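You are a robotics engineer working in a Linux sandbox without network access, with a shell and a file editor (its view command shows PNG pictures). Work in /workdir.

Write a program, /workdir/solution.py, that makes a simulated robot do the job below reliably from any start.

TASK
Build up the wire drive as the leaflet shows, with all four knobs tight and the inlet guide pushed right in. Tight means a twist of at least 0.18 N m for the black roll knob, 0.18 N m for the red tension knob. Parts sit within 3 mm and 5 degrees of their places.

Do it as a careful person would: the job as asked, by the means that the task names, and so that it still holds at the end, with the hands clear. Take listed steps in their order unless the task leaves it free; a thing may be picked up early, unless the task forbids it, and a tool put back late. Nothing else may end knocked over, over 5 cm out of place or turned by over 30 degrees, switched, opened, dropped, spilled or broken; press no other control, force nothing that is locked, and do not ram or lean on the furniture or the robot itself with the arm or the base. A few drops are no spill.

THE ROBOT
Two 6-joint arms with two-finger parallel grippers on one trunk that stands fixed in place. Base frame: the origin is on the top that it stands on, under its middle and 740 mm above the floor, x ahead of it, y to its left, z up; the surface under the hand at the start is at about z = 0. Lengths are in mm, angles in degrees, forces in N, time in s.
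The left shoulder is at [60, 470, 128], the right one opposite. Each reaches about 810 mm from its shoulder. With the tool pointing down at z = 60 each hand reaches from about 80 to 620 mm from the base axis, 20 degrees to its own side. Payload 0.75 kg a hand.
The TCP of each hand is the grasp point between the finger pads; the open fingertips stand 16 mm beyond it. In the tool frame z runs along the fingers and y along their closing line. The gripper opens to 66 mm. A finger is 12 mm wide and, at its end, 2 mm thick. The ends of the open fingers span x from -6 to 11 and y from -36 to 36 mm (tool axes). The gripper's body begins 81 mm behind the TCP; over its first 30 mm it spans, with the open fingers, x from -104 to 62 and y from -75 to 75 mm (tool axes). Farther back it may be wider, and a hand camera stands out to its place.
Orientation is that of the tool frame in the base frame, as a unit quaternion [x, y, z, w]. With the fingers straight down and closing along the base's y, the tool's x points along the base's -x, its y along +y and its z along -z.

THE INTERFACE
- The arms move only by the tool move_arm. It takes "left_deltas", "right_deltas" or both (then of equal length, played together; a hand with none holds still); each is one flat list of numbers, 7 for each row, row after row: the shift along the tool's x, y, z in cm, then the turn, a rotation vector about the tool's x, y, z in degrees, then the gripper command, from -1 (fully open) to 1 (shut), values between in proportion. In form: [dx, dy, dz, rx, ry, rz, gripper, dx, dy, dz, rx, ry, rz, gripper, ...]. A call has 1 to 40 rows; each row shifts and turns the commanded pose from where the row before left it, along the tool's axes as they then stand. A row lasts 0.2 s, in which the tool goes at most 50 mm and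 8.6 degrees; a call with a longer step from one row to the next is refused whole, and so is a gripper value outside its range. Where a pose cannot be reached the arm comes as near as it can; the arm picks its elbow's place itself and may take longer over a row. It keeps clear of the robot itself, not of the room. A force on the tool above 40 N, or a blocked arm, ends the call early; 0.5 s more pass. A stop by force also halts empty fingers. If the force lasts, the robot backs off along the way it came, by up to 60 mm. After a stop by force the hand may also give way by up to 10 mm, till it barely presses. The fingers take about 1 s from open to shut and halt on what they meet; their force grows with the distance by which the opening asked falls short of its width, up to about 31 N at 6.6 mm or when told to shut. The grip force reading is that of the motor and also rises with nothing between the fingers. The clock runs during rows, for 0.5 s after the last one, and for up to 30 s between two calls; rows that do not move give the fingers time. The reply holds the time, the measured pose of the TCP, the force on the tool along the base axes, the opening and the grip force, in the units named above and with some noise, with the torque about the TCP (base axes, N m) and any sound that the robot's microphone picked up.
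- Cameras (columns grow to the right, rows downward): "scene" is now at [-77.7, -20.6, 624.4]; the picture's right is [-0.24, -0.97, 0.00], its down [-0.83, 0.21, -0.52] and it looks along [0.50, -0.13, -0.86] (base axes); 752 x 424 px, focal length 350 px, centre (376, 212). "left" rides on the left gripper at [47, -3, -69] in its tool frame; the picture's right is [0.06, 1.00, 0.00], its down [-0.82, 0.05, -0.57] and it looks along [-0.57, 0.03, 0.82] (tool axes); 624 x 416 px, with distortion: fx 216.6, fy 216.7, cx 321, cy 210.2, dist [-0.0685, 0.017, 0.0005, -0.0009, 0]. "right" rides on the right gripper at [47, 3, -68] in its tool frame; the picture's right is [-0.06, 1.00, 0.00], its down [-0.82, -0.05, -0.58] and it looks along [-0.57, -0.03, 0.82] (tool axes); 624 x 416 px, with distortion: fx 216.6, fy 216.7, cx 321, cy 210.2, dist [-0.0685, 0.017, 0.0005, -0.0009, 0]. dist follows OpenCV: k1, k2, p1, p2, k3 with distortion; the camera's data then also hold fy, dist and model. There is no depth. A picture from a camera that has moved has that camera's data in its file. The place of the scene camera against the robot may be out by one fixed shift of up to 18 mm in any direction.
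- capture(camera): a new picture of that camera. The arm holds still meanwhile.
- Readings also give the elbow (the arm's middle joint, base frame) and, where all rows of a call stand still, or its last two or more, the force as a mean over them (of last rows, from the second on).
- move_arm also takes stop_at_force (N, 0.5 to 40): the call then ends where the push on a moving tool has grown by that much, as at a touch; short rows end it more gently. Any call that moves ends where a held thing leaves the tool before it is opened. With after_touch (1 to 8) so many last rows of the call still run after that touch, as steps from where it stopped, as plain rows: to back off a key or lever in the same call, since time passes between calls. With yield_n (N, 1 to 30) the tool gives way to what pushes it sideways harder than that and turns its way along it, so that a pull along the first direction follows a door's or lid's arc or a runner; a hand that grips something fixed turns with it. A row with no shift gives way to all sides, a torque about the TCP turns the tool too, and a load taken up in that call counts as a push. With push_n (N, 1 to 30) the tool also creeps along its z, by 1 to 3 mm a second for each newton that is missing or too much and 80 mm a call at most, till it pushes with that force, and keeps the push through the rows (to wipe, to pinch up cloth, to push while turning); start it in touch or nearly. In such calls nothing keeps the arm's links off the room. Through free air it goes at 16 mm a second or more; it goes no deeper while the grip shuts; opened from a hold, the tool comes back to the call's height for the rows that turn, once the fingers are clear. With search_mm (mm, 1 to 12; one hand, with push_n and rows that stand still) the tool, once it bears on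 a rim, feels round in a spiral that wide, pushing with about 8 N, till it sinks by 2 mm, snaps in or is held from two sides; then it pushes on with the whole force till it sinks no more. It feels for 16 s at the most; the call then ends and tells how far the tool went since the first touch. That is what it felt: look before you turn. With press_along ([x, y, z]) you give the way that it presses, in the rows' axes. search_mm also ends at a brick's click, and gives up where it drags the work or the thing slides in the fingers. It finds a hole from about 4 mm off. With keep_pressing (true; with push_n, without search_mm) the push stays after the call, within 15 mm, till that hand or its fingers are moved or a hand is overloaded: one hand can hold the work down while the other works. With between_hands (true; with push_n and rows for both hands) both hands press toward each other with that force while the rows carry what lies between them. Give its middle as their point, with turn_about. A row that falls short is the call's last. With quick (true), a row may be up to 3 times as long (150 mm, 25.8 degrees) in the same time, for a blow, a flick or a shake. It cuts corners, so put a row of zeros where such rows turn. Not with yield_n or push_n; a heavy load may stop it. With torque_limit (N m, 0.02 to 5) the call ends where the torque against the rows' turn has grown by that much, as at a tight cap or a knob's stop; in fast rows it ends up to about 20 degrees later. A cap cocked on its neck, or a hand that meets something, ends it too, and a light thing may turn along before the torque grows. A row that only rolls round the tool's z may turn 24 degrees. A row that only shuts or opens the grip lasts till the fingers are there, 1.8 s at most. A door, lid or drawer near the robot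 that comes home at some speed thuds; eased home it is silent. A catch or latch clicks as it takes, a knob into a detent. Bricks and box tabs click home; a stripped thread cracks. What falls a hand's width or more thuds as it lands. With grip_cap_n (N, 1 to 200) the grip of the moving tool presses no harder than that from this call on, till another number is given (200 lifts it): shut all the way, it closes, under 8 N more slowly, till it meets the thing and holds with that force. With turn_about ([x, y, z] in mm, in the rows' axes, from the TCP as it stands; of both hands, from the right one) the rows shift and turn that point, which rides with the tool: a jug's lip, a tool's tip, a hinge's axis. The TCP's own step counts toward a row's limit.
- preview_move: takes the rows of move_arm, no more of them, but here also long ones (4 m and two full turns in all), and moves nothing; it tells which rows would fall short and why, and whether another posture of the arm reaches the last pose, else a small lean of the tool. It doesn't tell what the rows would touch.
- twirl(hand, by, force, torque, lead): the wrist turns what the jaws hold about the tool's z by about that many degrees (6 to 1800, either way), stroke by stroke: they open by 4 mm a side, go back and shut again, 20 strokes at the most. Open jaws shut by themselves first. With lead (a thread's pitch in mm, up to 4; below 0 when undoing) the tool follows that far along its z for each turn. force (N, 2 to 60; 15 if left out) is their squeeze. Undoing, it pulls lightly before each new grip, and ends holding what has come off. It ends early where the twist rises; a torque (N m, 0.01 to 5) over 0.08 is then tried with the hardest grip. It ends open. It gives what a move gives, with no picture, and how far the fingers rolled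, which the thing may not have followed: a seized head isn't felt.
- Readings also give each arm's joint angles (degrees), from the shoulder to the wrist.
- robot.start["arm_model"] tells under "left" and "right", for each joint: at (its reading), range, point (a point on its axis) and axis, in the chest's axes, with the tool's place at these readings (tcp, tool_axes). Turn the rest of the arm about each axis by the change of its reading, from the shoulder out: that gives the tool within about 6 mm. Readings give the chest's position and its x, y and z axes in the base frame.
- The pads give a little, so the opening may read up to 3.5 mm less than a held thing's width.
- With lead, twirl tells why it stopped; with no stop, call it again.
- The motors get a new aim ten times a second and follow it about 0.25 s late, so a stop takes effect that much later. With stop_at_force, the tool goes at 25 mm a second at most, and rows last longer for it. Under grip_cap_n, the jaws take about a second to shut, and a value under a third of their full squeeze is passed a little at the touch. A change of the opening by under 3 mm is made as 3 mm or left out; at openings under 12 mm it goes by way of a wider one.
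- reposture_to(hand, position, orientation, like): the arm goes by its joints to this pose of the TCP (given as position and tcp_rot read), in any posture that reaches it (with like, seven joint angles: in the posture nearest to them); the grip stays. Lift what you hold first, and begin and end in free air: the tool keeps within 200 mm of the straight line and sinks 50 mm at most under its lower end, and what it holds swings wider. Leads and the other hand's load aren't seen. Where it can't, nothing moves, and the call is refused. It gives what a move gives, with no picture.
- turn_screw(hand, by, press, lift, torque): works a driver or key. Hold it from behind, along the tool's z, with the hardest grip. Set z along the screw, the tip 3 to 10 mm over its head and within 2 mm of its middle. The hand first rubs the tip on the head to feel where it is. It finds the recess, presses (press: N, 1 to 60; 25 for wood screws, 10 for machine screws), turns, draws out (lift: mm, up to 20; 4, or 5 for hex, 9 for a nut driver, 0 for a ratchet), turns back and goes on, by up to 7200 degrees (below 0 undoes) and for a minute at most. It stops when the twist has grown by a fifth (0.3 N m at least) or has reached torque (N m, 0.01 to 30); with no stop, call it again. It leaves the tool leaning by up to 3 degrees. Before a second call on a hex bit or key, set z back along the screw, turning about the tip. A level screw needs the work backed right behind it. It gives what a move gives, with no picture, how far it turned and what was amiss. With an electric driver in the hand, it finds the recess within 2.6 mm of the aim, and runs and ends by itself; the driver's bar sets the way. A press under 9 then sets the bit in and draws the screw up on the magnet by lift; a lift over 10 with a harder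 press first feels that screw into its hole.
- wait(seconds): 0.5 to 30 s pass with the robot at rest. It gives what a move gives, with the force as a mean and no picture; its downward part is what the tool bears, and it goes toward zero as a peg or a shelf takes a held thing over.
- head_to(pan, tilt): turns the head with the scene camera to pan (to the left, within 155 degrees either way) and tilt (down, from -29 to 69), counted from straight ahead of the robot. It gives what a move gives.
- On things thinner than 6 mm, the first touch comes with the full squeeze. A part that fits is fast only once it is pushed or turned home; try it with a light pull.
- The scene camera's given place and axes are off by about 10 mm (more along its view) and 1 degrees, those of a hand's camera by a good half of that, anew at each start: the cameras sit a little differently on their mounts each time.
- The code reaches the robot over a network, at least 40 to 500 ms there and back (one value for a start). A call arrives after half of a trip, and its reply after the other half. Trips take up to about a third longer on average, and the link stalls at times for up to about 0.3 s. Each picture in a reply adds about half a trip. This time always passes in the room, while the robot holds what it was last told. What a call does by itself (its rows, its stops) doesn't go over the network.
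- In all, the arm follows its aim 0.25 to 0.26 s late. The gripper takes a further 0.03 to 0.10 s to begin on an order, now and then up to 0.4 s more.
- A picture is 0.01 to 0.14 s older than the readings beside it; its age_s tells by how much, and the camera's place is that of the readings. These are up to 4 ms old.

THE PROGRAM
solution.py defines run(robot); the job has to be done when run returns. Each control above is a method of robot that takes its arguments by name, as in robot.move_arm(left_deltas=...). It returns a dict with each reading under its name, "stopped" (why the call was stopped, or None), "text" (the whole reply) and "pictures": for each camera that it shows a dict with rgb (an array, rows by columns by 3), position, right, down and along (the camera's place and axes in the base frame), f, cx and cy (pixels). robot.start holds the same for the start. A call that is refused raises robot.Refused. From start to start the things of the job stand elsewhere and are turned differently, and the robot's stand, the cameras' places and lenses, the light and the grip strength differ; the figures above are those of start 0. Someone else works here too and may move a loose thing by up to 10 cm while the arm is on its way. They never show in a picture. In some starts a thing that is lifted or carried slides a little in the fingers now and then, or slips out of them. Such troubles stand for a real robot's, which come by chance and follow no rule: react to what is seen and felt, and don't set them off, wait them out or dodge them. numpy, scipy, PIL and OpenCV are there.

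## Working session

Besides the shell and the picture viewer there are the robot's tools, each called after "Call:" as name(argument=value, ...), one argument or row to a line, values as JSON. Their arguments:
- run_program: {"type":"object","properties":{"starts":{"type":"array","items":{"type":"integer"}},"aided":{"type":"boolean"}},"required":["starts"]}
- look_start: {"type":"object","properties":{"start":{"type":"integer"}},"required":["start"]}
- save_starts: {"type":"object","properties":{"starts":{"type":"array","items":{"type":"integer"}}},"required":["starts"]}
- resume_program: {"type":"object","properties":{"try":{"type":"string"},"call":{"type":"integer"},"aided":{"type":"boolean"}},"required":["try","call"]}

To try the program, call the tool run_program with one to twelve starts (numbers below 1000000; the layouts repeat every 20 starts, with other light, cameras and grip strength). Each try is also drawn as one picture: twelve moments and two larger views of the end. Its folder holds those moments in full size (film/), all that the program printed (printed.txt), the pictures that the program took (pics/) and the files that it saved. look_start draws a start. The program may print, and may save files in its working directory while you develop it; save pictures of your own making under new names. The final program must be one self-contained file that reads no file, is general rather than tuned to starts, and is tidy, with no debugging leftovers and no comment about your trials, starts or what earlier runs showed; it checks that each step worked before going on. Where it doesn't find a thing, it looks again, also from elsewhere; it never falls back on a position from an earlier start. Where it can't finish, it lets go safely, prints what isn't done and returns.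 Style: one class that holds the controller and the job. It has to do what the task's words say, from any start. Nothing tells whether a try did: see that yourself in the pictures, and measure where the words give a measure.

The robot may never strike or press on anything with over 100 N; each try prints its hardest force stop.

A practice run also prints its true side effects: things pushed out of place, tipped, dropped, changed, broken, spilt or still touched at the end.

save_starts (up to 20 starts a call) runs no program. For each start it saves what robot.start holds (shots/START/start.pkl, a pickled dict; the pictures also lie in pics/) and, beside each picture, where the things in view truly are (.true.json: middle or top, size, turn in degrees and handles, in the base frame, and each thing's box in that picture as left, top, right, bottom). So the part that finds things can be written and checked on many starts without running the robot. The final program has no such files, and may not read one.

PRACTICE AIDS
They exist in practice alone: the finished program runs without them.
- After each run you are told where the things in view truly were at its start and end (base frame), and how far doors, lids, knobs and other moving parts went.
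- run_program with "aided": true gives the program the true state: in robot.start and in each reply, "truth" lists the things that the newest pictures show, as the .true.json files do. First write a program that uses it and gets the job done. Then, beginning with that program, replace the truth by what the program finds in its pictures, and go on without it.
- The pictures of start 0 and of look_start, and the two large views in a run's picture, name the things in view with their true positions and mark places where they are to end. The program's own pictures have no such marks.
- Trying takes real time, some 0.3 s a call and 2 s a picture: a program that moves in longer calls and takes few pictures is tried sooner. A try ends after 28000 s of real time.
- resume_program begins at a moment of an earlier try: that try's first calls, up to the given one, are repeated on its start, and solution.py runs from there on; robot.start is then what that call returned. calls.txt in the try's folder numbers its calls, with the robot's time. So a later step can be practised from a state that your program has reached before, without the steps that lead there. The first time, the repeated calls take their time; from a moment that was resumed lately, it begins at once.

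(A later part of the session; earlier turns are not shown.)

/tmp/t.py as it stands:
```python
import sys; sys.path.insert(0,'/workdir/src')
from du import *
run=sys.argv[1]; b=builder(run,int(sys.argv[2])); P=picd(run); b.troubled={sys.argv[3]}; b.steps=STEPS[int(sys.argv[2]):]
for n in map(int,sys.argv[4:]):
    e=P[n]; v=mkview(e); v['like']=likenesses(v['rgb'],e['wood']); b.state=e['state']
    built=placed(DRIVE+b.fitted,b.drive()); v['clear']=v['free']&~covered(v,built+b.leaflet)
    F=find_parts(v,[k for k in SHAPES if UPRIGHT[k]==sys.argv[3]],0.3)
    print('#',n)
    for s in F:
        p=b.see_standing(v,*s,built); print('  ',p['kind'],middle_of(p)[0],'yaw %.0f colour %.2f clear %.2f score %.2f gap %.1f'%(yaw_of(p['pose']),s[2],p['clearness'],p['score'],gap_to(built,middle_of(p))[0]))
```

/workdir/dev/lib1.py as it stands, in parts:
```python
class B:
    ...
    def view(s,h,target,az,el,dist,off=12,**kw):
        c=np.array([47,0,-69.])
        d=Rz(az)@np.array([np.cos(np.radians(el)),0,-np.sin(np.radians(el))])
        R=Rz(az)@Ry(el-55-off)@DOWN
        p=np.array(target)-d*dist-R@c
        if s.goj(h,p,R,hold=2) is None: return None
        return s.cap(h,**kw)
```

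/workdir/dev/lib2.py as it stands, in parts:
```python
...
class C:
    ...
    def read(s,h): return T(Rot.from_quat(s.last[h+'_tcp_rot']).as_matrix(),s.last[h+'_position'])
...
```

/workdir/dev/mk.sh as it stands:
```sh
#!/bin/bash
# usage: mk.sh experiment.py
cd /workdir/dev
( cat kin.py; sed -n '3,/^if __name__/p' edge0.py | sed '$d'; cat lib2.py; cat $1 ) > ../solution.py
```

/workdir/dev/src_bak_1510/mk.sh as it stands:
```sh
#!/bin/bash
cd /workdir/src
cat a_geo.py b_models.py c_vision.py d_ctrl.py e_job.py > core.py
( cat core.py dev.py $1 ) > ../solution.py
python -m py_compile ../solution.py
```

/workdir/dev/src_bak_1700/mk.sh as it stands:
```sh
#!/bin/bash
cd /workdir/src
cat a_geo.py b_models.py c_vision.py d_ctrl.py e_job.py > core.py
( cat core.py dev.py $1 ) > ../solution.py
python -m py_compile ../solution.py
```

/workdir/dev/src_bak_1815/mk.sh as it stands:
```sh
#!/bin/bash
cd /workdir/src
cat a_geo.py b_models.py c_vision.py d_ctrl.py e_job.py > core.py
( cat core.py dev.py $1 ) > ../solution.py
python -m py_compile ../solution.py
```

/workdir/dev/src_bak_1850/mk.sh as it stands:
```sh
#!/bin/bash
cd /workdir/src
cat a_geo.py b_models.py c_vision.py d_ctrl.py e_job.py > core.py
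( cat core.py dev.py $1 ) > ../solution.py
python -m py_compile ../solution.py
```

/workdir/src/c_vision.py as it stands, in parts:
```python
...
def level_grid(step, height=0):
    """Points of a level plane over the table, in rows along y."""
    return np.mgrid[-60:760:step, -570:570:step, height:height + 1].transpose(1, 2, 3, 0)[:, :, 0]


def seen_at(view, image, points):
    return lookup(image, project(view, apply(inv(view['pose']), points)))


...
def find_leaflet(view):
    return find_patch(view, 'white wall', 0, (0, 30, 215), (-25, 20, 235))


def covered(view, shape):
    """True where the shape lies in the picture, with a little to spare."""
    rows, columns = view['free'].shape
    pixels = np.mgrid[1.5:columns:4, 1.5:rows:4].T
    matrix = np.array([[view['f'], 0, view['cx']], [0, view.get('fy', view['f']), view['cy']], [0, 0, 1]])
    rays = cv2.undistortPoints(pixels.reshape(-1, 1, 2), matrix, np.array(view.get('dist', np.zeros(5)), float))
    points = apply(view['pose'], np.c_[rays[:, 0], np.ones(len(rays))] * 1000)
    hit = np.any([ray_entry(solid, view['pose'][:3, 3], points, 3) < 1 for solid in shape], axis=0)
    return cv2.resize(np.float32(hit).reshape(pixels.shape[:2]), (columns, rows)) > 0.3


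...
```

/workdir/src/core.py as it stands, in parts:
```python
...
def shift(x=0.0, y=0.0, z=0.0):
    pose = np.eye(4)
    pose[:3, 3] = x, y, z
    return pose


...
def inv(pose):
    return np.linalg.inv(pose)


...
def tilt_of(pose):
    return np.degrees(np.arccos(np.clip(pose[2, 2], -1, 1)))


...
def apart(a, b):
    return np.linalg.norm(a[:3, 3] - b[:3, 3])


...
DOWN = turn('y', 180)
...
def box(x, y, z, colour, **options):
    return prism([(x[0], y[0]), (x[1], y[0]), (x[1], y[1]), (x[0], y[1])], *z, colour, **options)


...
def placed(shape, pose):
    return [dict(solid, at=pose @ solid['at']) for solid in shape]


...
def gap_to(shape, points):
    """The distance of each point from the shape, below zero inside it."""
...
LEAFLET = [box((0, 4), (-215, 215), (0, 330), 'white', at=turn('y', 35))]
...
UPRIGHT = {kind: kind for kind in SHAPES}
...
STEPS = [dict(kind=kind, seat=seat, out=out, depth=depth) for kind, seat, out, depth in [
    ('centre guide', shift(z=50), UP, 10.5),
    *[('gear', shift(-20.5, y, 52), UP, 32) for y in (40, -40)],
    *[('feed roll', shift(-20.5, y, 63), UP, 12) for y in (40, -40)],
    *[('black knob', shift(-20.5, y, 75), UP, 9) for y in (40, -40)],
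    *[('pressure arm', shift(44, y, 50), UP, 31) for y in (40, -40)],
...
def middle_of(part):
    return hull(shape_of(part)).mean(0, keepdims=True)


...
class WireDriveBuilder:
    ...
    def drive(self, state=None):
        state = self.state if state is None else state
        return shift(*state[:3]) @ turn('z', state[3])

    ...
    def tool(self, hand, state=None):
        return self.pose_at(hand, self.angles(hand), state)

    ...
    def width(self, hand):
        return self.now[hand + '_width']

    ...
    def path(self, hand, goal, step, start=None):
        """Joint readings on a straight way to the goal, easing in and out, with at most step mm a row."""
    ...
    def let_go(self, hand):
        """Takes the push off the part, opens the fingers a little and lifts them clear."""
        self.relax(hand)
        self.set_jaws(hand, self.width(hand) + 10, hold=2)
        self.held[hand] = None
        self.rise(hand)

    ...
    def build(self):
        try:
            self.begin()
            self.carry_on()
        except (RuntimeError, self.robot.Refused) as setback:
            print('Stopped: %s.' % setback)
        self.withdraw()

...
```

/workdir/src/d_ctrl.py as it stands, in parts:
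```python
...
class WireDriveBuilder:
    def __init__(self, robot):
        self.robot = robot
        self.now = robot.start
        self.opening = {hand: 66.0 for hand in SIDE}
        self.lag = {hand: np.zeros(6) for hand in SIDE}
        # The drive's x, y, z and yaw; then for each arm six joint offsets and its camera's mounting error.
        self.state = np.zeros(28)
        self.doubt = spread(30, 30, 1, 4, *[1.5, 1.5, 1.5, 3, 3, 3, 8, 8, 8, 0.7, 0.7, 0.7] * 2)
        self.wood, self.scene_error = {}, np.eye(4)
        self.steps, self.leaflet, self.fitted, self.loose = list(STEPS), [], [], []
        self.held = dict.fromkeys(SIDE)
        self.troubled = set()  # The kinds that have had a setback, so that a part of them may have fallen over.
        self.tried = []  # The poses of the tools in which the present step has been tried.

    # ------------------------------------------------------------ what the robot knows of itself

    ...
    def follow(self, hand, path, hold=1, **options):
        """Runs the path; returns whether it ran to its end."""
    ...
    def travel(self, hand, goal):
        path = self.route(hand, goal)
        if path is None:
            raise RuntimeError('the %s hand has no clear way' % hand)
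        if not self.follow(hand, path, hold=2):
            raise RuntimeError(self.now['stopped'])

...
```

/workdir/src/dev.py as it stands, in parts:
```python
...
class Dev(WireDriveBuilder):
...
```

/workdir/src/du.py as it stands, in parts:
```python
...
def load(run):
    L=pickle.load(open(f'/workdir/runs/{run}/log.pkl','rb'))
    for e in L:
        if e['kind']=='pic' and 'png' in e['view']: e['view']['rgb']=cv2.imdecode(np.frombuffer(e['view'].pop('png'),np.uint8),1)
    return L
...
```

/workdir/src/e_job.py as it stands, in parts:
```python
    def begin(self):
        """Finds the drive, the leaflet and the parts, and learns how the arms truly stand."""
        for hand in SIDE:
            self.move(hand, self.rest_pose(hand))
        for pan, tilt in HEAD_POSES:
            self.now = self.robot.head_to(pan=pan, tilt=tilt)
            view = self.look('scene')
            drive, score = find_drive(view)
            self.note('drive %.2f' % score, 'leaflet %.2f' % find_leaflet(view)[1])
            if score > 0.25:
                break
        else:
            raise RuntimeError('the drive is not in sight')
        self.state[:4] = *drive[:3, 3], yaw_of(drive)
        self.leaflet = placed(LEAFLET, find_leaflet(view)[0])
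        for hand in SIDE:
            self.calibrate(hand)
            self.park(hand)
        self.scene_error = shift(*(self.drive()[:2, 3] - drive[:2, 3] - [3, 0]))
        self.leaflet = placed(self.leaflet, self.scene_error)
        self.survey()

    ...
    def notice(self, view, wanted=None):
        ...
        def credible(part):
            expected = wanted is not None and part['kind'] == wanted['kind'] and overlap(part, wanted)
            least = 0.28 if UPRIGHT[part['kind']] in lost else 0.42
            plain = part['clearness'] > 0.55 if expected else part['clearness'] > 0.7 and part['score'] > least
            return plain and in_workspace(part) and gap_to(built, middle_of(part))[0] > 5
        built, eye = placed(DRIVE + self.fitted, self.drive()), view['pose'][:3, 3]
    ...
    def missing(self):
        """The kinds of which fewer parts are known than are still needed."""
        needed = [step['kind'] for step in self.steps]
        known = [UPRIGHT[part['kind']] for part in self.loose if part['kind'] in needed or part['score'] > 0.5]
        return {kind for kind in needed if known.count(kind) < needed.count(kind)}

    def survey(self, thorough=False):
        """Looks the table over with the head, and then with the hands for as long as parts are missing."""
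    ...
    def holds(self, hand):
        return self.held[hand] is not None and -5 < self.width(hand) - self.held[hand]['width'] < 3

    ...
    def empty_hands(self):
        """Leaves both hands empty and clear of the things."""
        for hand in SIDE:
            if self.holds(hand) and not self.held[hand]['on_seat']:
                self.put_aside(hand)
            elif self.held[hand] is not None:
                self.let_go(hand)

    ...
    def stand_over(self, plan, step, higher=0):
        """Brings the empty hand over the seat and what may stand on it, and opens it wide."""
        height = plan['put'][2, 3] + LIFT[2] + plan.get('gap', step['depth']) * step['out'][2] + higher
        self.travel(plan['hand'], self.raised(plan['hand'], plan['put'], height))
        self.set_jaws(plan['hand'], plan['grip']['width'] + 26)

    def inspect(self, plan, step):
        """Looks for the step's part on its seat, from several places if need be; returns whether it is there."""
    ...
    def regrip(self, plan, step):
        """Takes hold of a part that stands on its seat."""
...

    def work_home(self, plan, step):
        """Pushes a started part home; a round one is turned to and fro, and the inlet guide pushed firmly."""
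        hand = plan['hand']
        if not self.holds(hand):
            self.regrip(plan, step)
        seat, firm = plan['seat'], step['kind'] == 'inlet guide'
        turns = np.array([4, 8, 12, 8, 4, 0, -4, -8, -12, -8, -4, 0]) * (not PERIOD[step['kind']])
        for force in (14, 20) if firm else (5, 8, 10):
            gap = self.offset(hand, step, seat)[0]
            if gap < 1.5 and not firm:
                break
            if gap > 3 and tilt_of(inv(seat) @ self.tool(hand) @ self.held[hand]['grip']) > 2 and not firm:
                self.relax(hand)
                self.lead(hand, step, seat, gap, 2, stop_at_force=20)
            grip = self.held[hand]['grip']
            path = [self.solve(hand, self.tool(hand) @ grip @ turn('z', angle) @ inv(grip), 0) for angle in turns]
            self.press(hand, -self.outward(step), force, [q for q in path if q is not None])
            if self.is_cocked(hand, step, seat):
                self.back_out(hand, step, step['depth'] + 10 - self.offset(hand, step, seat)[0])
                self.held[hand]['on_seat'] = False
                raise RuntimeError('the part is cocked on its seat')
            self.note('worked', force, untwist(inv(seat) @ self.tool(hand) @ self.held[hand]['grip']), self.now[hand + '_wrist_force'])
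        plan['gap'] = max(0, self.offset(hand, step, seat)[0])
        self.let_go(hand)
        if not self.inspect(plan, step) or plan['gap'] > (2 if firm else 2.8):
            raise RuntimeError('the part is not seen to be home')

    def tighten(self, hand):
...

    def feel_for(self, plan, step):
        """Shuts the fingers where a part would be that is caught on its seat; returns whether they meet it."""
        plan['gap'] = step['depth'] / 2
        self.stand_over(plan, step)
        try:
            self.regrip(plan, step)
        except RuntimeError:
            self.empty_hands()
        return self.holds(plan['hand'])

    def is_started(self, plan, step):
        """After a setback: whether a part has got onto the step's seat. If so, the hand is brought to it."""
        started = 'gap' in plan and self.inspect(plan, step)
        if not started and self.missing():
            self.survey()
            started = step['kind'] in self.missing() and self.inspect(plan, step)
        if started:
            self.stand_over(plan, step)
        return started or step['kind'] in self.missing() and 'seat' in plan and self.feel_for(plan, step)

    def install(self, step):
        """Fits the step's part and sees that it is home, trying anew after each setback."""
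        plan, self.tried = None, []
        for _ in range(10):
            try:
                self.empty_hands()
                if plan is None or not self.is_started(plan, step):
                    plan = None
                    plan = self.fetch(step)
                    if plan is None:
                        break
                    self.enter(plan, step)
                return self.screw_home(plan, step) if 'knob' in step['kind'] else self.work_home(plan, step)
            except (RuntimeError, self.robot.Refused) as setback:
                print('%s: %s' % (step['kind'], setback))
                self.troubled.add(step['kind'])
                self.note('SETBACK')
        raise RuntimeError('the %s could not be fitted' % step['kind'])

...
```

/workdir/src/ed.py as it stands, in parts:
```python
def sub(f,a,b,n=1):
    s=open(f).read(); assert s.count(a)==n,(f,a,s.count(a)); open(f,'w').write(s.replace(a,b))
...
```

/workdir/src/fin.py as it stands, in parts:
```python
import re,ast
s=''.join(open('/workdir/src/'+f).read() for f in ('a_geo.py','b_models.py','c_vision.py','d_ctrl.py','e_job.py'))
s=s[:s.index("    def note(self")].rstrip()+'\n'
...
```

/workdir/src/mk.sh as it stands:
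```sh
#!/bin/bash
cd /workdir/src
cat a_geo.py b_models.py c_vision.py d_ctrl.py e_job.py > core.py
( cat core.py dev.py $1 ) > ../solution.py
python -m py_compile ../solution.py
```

View /workdir/v/a.png

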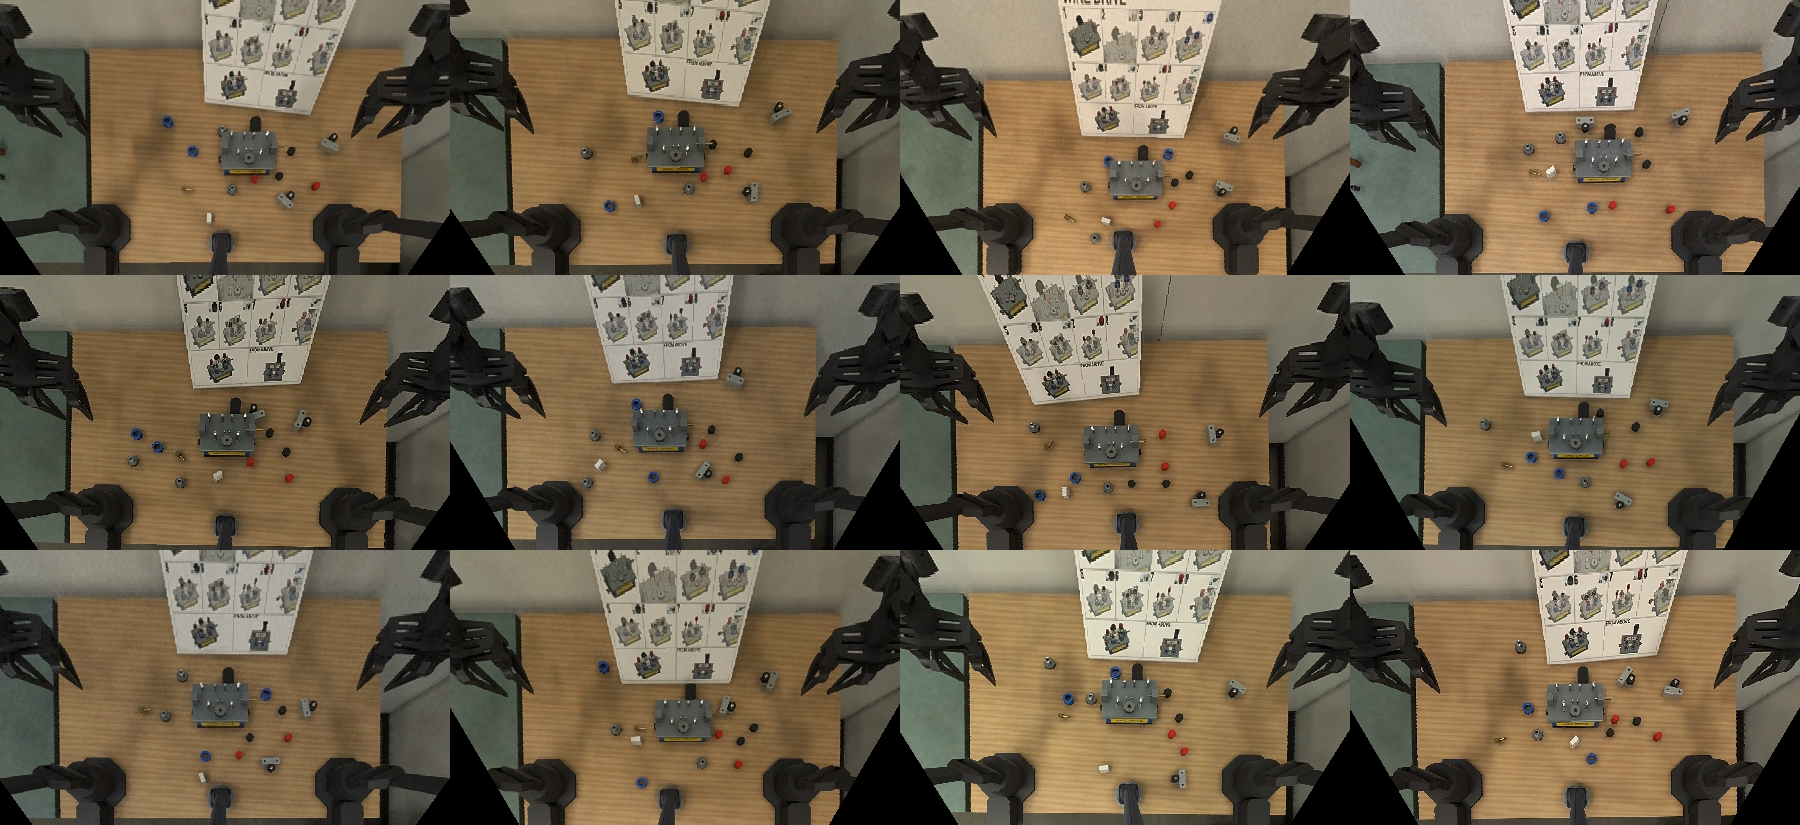

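```bash
cd /workdir/src; cat ed.py; cat e5.py; cat rx.py res.py; python - <<'E'
from ed import *
sub('c_vision.py','''def covered(view, shape):''','''def find_wall(view):
    """A solid that fills the room beyond the table's far edge."""
    grid = level_grid(4)
    edge = grid[seen_at(view, view['like']['wood'], grid).mean(1) > 0.25, 0, 0].max(initial=500)
    return box((0, 200), (-900, 900), (0, 900), 'white', at=shift(edge - 15), step=500)


def covered(view, shape):''')
s=open('d_ctrl.py').read().replace('self.leaflet','self.scenery'); open('d_ctrl.py','w').write(s)
s=open('e_job.py').read().replace('self.leaflet','self.scenery'); open('e_job.py','w').write(s)
sub('e_job.py',"placed(LEAFLET, find_leaflet(view)[0])","placed(LEAFLET, find_leaflet(view)[0]) + [find_wall(view)]")
sub('e_job.py',"gap_to(built, middle_of(part))[0] > 5","gap_to(built + self.scenery, middle_of(part))[0] > 5")
sub('d_ctrl.py','''        self.tried = []  # The poses of the tools in which the present step has been tried.
''','''        self.tried = []  # The poses of the tools in which the present step has been tried.
        self.bumps = []  # The goals on the way to which a hand has met something.
''')
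sub('d_ctrl.py','''        if path is None:
            raise RuntimeError('the %s hand has no clear way' % hand)
        if not self.follow(hand, path, hold=2):
''','''        if path is None or sum(apart(goal, other) < 50 for other in self.bumps) > 1:
            raise RuntimeError('the %s hand has no clear way' % hand)
        if not self.follow(hand, path, hold=2):
            self.bumps += [goal] * ('force' in self.now['stopped'])
''')
sub('e_job.py','''                self.held[hand]['on_seat'] = False
                raise''','''                self.held[hand]['on_seat'] = False
                del plan['gap']
                raise''')
sub('e_job.py','''        if not self.inspect(plan, step) or plan['gap'] > (2 if firm else 2.8):
            raise RuntimeError('the part is not seen to be home')
''','''        if not (self.inspect(plan, step) or self.feel_for(plan, step)) or plan['gap'] > (2 if firm else 2.8):
            raise RuntimeError('the part is not found to be home')
        self.empty_hands()
''')
s=open('e_job.py').read()
a=s.index("    def feel_for("); b=s.index("    def install(")
s=s[:a]+'''    def is_started(self, plan, step):
        """After a setback: whether a part has got onto the step's seat. If so, the hand is brought to it."""
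        if 'gap' not in plan:
            if self.missing():
                self.survey()
            if step['kind'] not in self.missing():
                return False
        if not self.inspect(plan, step):
            return 'seat' in plan and self.feel_for(plan, step)
        self.stand_over(plan, step)
        return True

'''+s[b:]
s=s.replace('''    def work_home(self''','''    def feel_for(self, plan, step):
        """Shuts the fingers where a part would be that stands on its seat; returns whether they meet it."""
        plan.setdefault('gap', step['depth'] / 2)
        self.stand_over(plan, step)
        try:
            self.regrip(plan, step)
        except RuntimeError:
            self.empty_hands()
        return self.holds(plan['hand'])

    def work_home(self''')
open('e_job.py','w').write(s)
E
grep -n "leaflet" *.py | grep -v -E "^(core|final|er)\.py"; sed -i 's/b\.leaflet/b.scenery/g' lay.py t*.py /tmp/t.py
```

```text
def sub(f,a,b,n=1):
    s=open(f).read(); assert s.count(a)==n,(f,a,s.count(a)); open(f,'w').write(s.replace(a,b))
def between(f,a,b,new):
    s=open(f).read(); i=s.index(a); j=s.index(b,i); open(f,'w').write(s[:i]+new+s[j:])
def experiment(b):
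    b.begin(); out = []; rng = np.random.default_rng(1)
    for h in SIDE:
        for n in range(260):
            if n % 3: a, r = rng.uniform(-30, 120), rng.uniform(70, 190); p = [r * np.sin(np.radians(a)), -SIDE[h] * r * np.cos(np.radians(a))]
            else: a, r = rng.uniform(-20, 110), rng.uniform(120, 260); p = shoulder(h)[:2] + [r * np.sin(np.radians(a)), SIDE[h] * r * np.cos(np.radians(a))]
            M = shift(*p, rng.choice([5, 15, 40, 120])) @ turn('z', rng.uniform(0, 360)) @ turn('y', rng.choice([0, 0, -12, -24, -36, 15])) @ DOWN @ inv(FINGERTIPS)
            q = b.solve(h, M, 3)
            if q is None: continue
            rows, _ = b.rows(h, [q]); rep = b.robot.preview_move(**{h + '_deltas': rows[0]})
            out.append((h, M, motor_aim(h, q, _), rep['text']))
    pickle.dump(out, open('prev.pkl', 'wb'))
import sys,pickle,base64,os
# rx.py RUN LABEL CALL file : experiment body from file, builder state from the snap
run,label,call=sys.argv[1],int(sys.argv[2]),int(sys.argv[3]); body=open(sys.argv[4]).read()
L=pickle.load(open(f'/workdir/runs/{run}/log.pkl','rb'))
e=[e for e in L if e['kind']=='snap' and e['label']==label][-1]
open('/workdir/src/er.py','w').write("def experiment(b):\n    b.restore(%r, %d)\n%s\n"%(base64.b64encode(e['data']).decode(),call,''.join('    '+l+'\n' for l in body.split('\n'))))
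os.system('/workdir/src/mk.sh er.py')
import sys,pickle,base64,os
run,label=sys.argv[1],int(sys.argv[2]); body=sys.argv[3] if len(sys.argv)>3 else 'b.carry_on(); b.withdraw()'
e=[e for e in pickle.load(open(f'/workdir/runs/{run}/log.pkl','rb')) if e['kind']=='snap' and e['label']==label][-1]
open('/workdir/src/er.py','w').write("def experiment(b):\n    b.restore(%r, %d)\n    %s\n"%(base64.b64encode(e['data']).decode(),e['call'],body))
os.system('/workdir/src/mk.sh er.py'); print('resume',run,'call',e['call'])
a_geo.py:1:"""Builds up the wire drive in the order of its leaflet.
b_models.py:157:# The leaflet's steps: the part, its seat on the drive, the way out of the seat, and how far out the part comes free.
c_vision.py:180:def find_leaflet(view):
e3.py:17:    lf = th['wire drive leaflet'][0]['centre']; b.tag = 'leaf'; h = 'right'
e_job.py:2:        """Finds the drive, the leaflet and the parts, and learns how the arms truly stand."""
e_job.py:9:            self.note('drive %.2f' % score, 'leaflet %.2f' % find_leaflet(view)[1])
e_job.py:15:        self.scenery = placed(LEAFLET, find_leaflet(view)[0]) + [find_wall(view)]
lay.py:7:    b=B(R); v,_=shot(s,'scene'); v['like']=likenesses(v['rgb'],wood_tone(v)); D=find_drive(v)[0]; b.state[:4]=D[0,3]+2,D[1,3],0,0; b.leaflet=placed(LEAFLET,find_leaflet(v)[0]); b.sc=find_drive(v)[1],find_leaflet(v)[1]
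t11.py:12:        b=B(R); b.state[:2]=X+rng.normal()*8,Y+rng.normal()*8; b.state[4:]=np.r_[[*rng.normal(size=6)*[1.5,1,1,3,3,3],0,0,0,0,0,0]*2]; b.leaflet=placed(LEAFLET,shift(X+220,Y)); o=''
t3.py:7:built=placed(DRIVE+b.fitted,b.drive()); v['clear']=v['free']&~covered(v,built+b.leaflet)
```

```bash
cd /workdir/src; cat > /tmp/drops.py <<'E'
import sys; sys.path.insert(0,'/workdir/src')
from du import *
import re
for r in sorted(glob.glob('/workdir/runs/0*_start*')):
    r=r.split('/')[-1]
    if r[:3] not in ('017','019','021','022','031','033','034'): continue
    txt=open(f'/workdir/runs/{r}/printed.txt').read()
    if 'left the tool' not in txt: continue
    L=pickle.load(open(f'/workdir/runs/{r}/log.pkl','rb')); st=None; held=None; last=None
    for e in L:
        if e['kind']=='pic': st=e['state']; pn=e['no']
        if e['kind']=='snap': lab=e['label']
        if e['kind']=='move_arm' and 'left the tool' in (e['r']['stopped'] or ''):
            h='left' if 'left_deltas' in e['args'] else 'right'; p=np.array(e['r'][h+'_position']); n=len(e['args'][h+'_deltas'])//7
            print(r,STEPS[lab]['kind'],'#%d'%pn,'c%d'%e['n'],h,(p-[st[0],st[1],0]).round(),e['r']['stopped'][11:18],'of',n,[k for k in e['args'] if 'deltas' not in k],'OK' if 'The drive is built' in txt else 'FAIL')
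E
python /tmp/drops.py
```

```text
017_start12 centre guide #30 c115 right [-4.  7. 99.] row 5 ( of 5 [] OK
019_start105 black knob #65 c310 right [  4.  31. 105.] row 5 ( of 17 ['push_n', 'press_along'] OK
019_start105 black knob #91 c484 right [  4. -57.  99.] row 6 ( of 17 ['push_n', 'press_along'] OK
019_start108 gear #35 c139 left [-170.  165.   50.] row 6 ( of 8 [] FAIL
019_start108 gear #45 c197 left [-63. 178. 137.] row 25  of 40 [] FAIL
021_start129 pressure arm #86 c464 right [-169. -140.   43.] row 1 ( of 17 [] OK
021_start137 feed roll #41 c191 right [-186.  -59.   43.] row 8 ( of 8 [] OK
021_start137 pressure arm #91 c502 right [-129.  111.   71.] row 31  of 33 [] OK
022_start146 red knob #123 c661 right [126. -87.  61.] row 22  of 22 [] FAIL
031_start156 feed roll #43 c184 left [-114.   43.  126.] row 5 ( of 40 [] OK
033_start166 gear #46 c215 left [-71. 166. 133.] row 7 ( of 28 [] OK
033_start170 centre guide #25 c89 left [  4.  -5. 115.] row 33  of 33 [] FAIL
033_start171 pressure arm #106 c583 right [-148.  -70.  136.] row 7 ( of 40 [] FAIL
034_start176 pressure arm #82 c458 right [-122.  -78.  121.] row 4 ( of 25 [] OK
034_start176 pressure arm #84 c476 left [-127.  -35.   44.] row 7 ( of 7 [] OK
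034_start176 pressure arm #96 c549 right [ 221. -383.   43.] row 7 ( of 7 [] OK
034_start178 feed roll #52 c266 left [-122.   95.   57.] row 17  of 18 [] OK
034_start183 gear #40 c154 left [105. 131. 126.] row 5 ( of 22 [] OK
034_start185 pressure arm #86 c488 right [-138.  -14.   48.] row 3 ( of 6 ['stop_at_force'] OK
```

```bash
cd /workdir/src; cat > e7.py <<'E'
RATE, MOST = 1 / 70, 5
def experiment(b):
    rng = np.random.default_rng(int(abs(sum(b.now['left_position'])) * 10) + SEED); plain = b.follow; count = [0]
    def follow(hand, path, hold=1, **options):
        part = b.held[hand]
        if part is not None and not part['on_seat'] and not options and len(path) > 3 and b.holds(hand) and count[0] < MOST:
            hit = np.nonzero(rng.random(len(path)) < RATE * WEIGHT.get(UPRIGHT[part['kind']], 1))[0]
            if len(hit):
                count[0] += 1; plain(hand, path[:hit[0] + 1], 0); T = b.tool(hand)
                b.opening[hand] = b.width(hand) + 6; plain(hand, path[hit[0] + 1:hit[0] + 3], 2); b.opening[hand] = 0; plain(hand, [], 2)
                print('INJECTED', part['kind'], (inv(b.drive()) @ T)[:3, 3].round(), 'tilt %.0f' % tilt_of(T @ DOWN), 'c%d' % b.robot.n)
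                b.now['stopped'] = 'stopped in row 0: it has left the tool'
                return False
        return plain(hand, path, hold, **options)
    Dev.follow = lambda s, *a, **k: follow(*a, **k)
    Dev.screw_home = lambda s, plan, step: s.let_go(plan['hand'])
    b.build()
SEED = 0
WEIGHT = {'centre guide': 1.3, 'gear': 0.4, 'feed roll': 0.4, 'black knob': 0.4, 'pressure arm': 0.8, 'red knob': 0.6, 'inlet guide': 2}
E
./mk.sh e7.py
```

```text
(no output)
```

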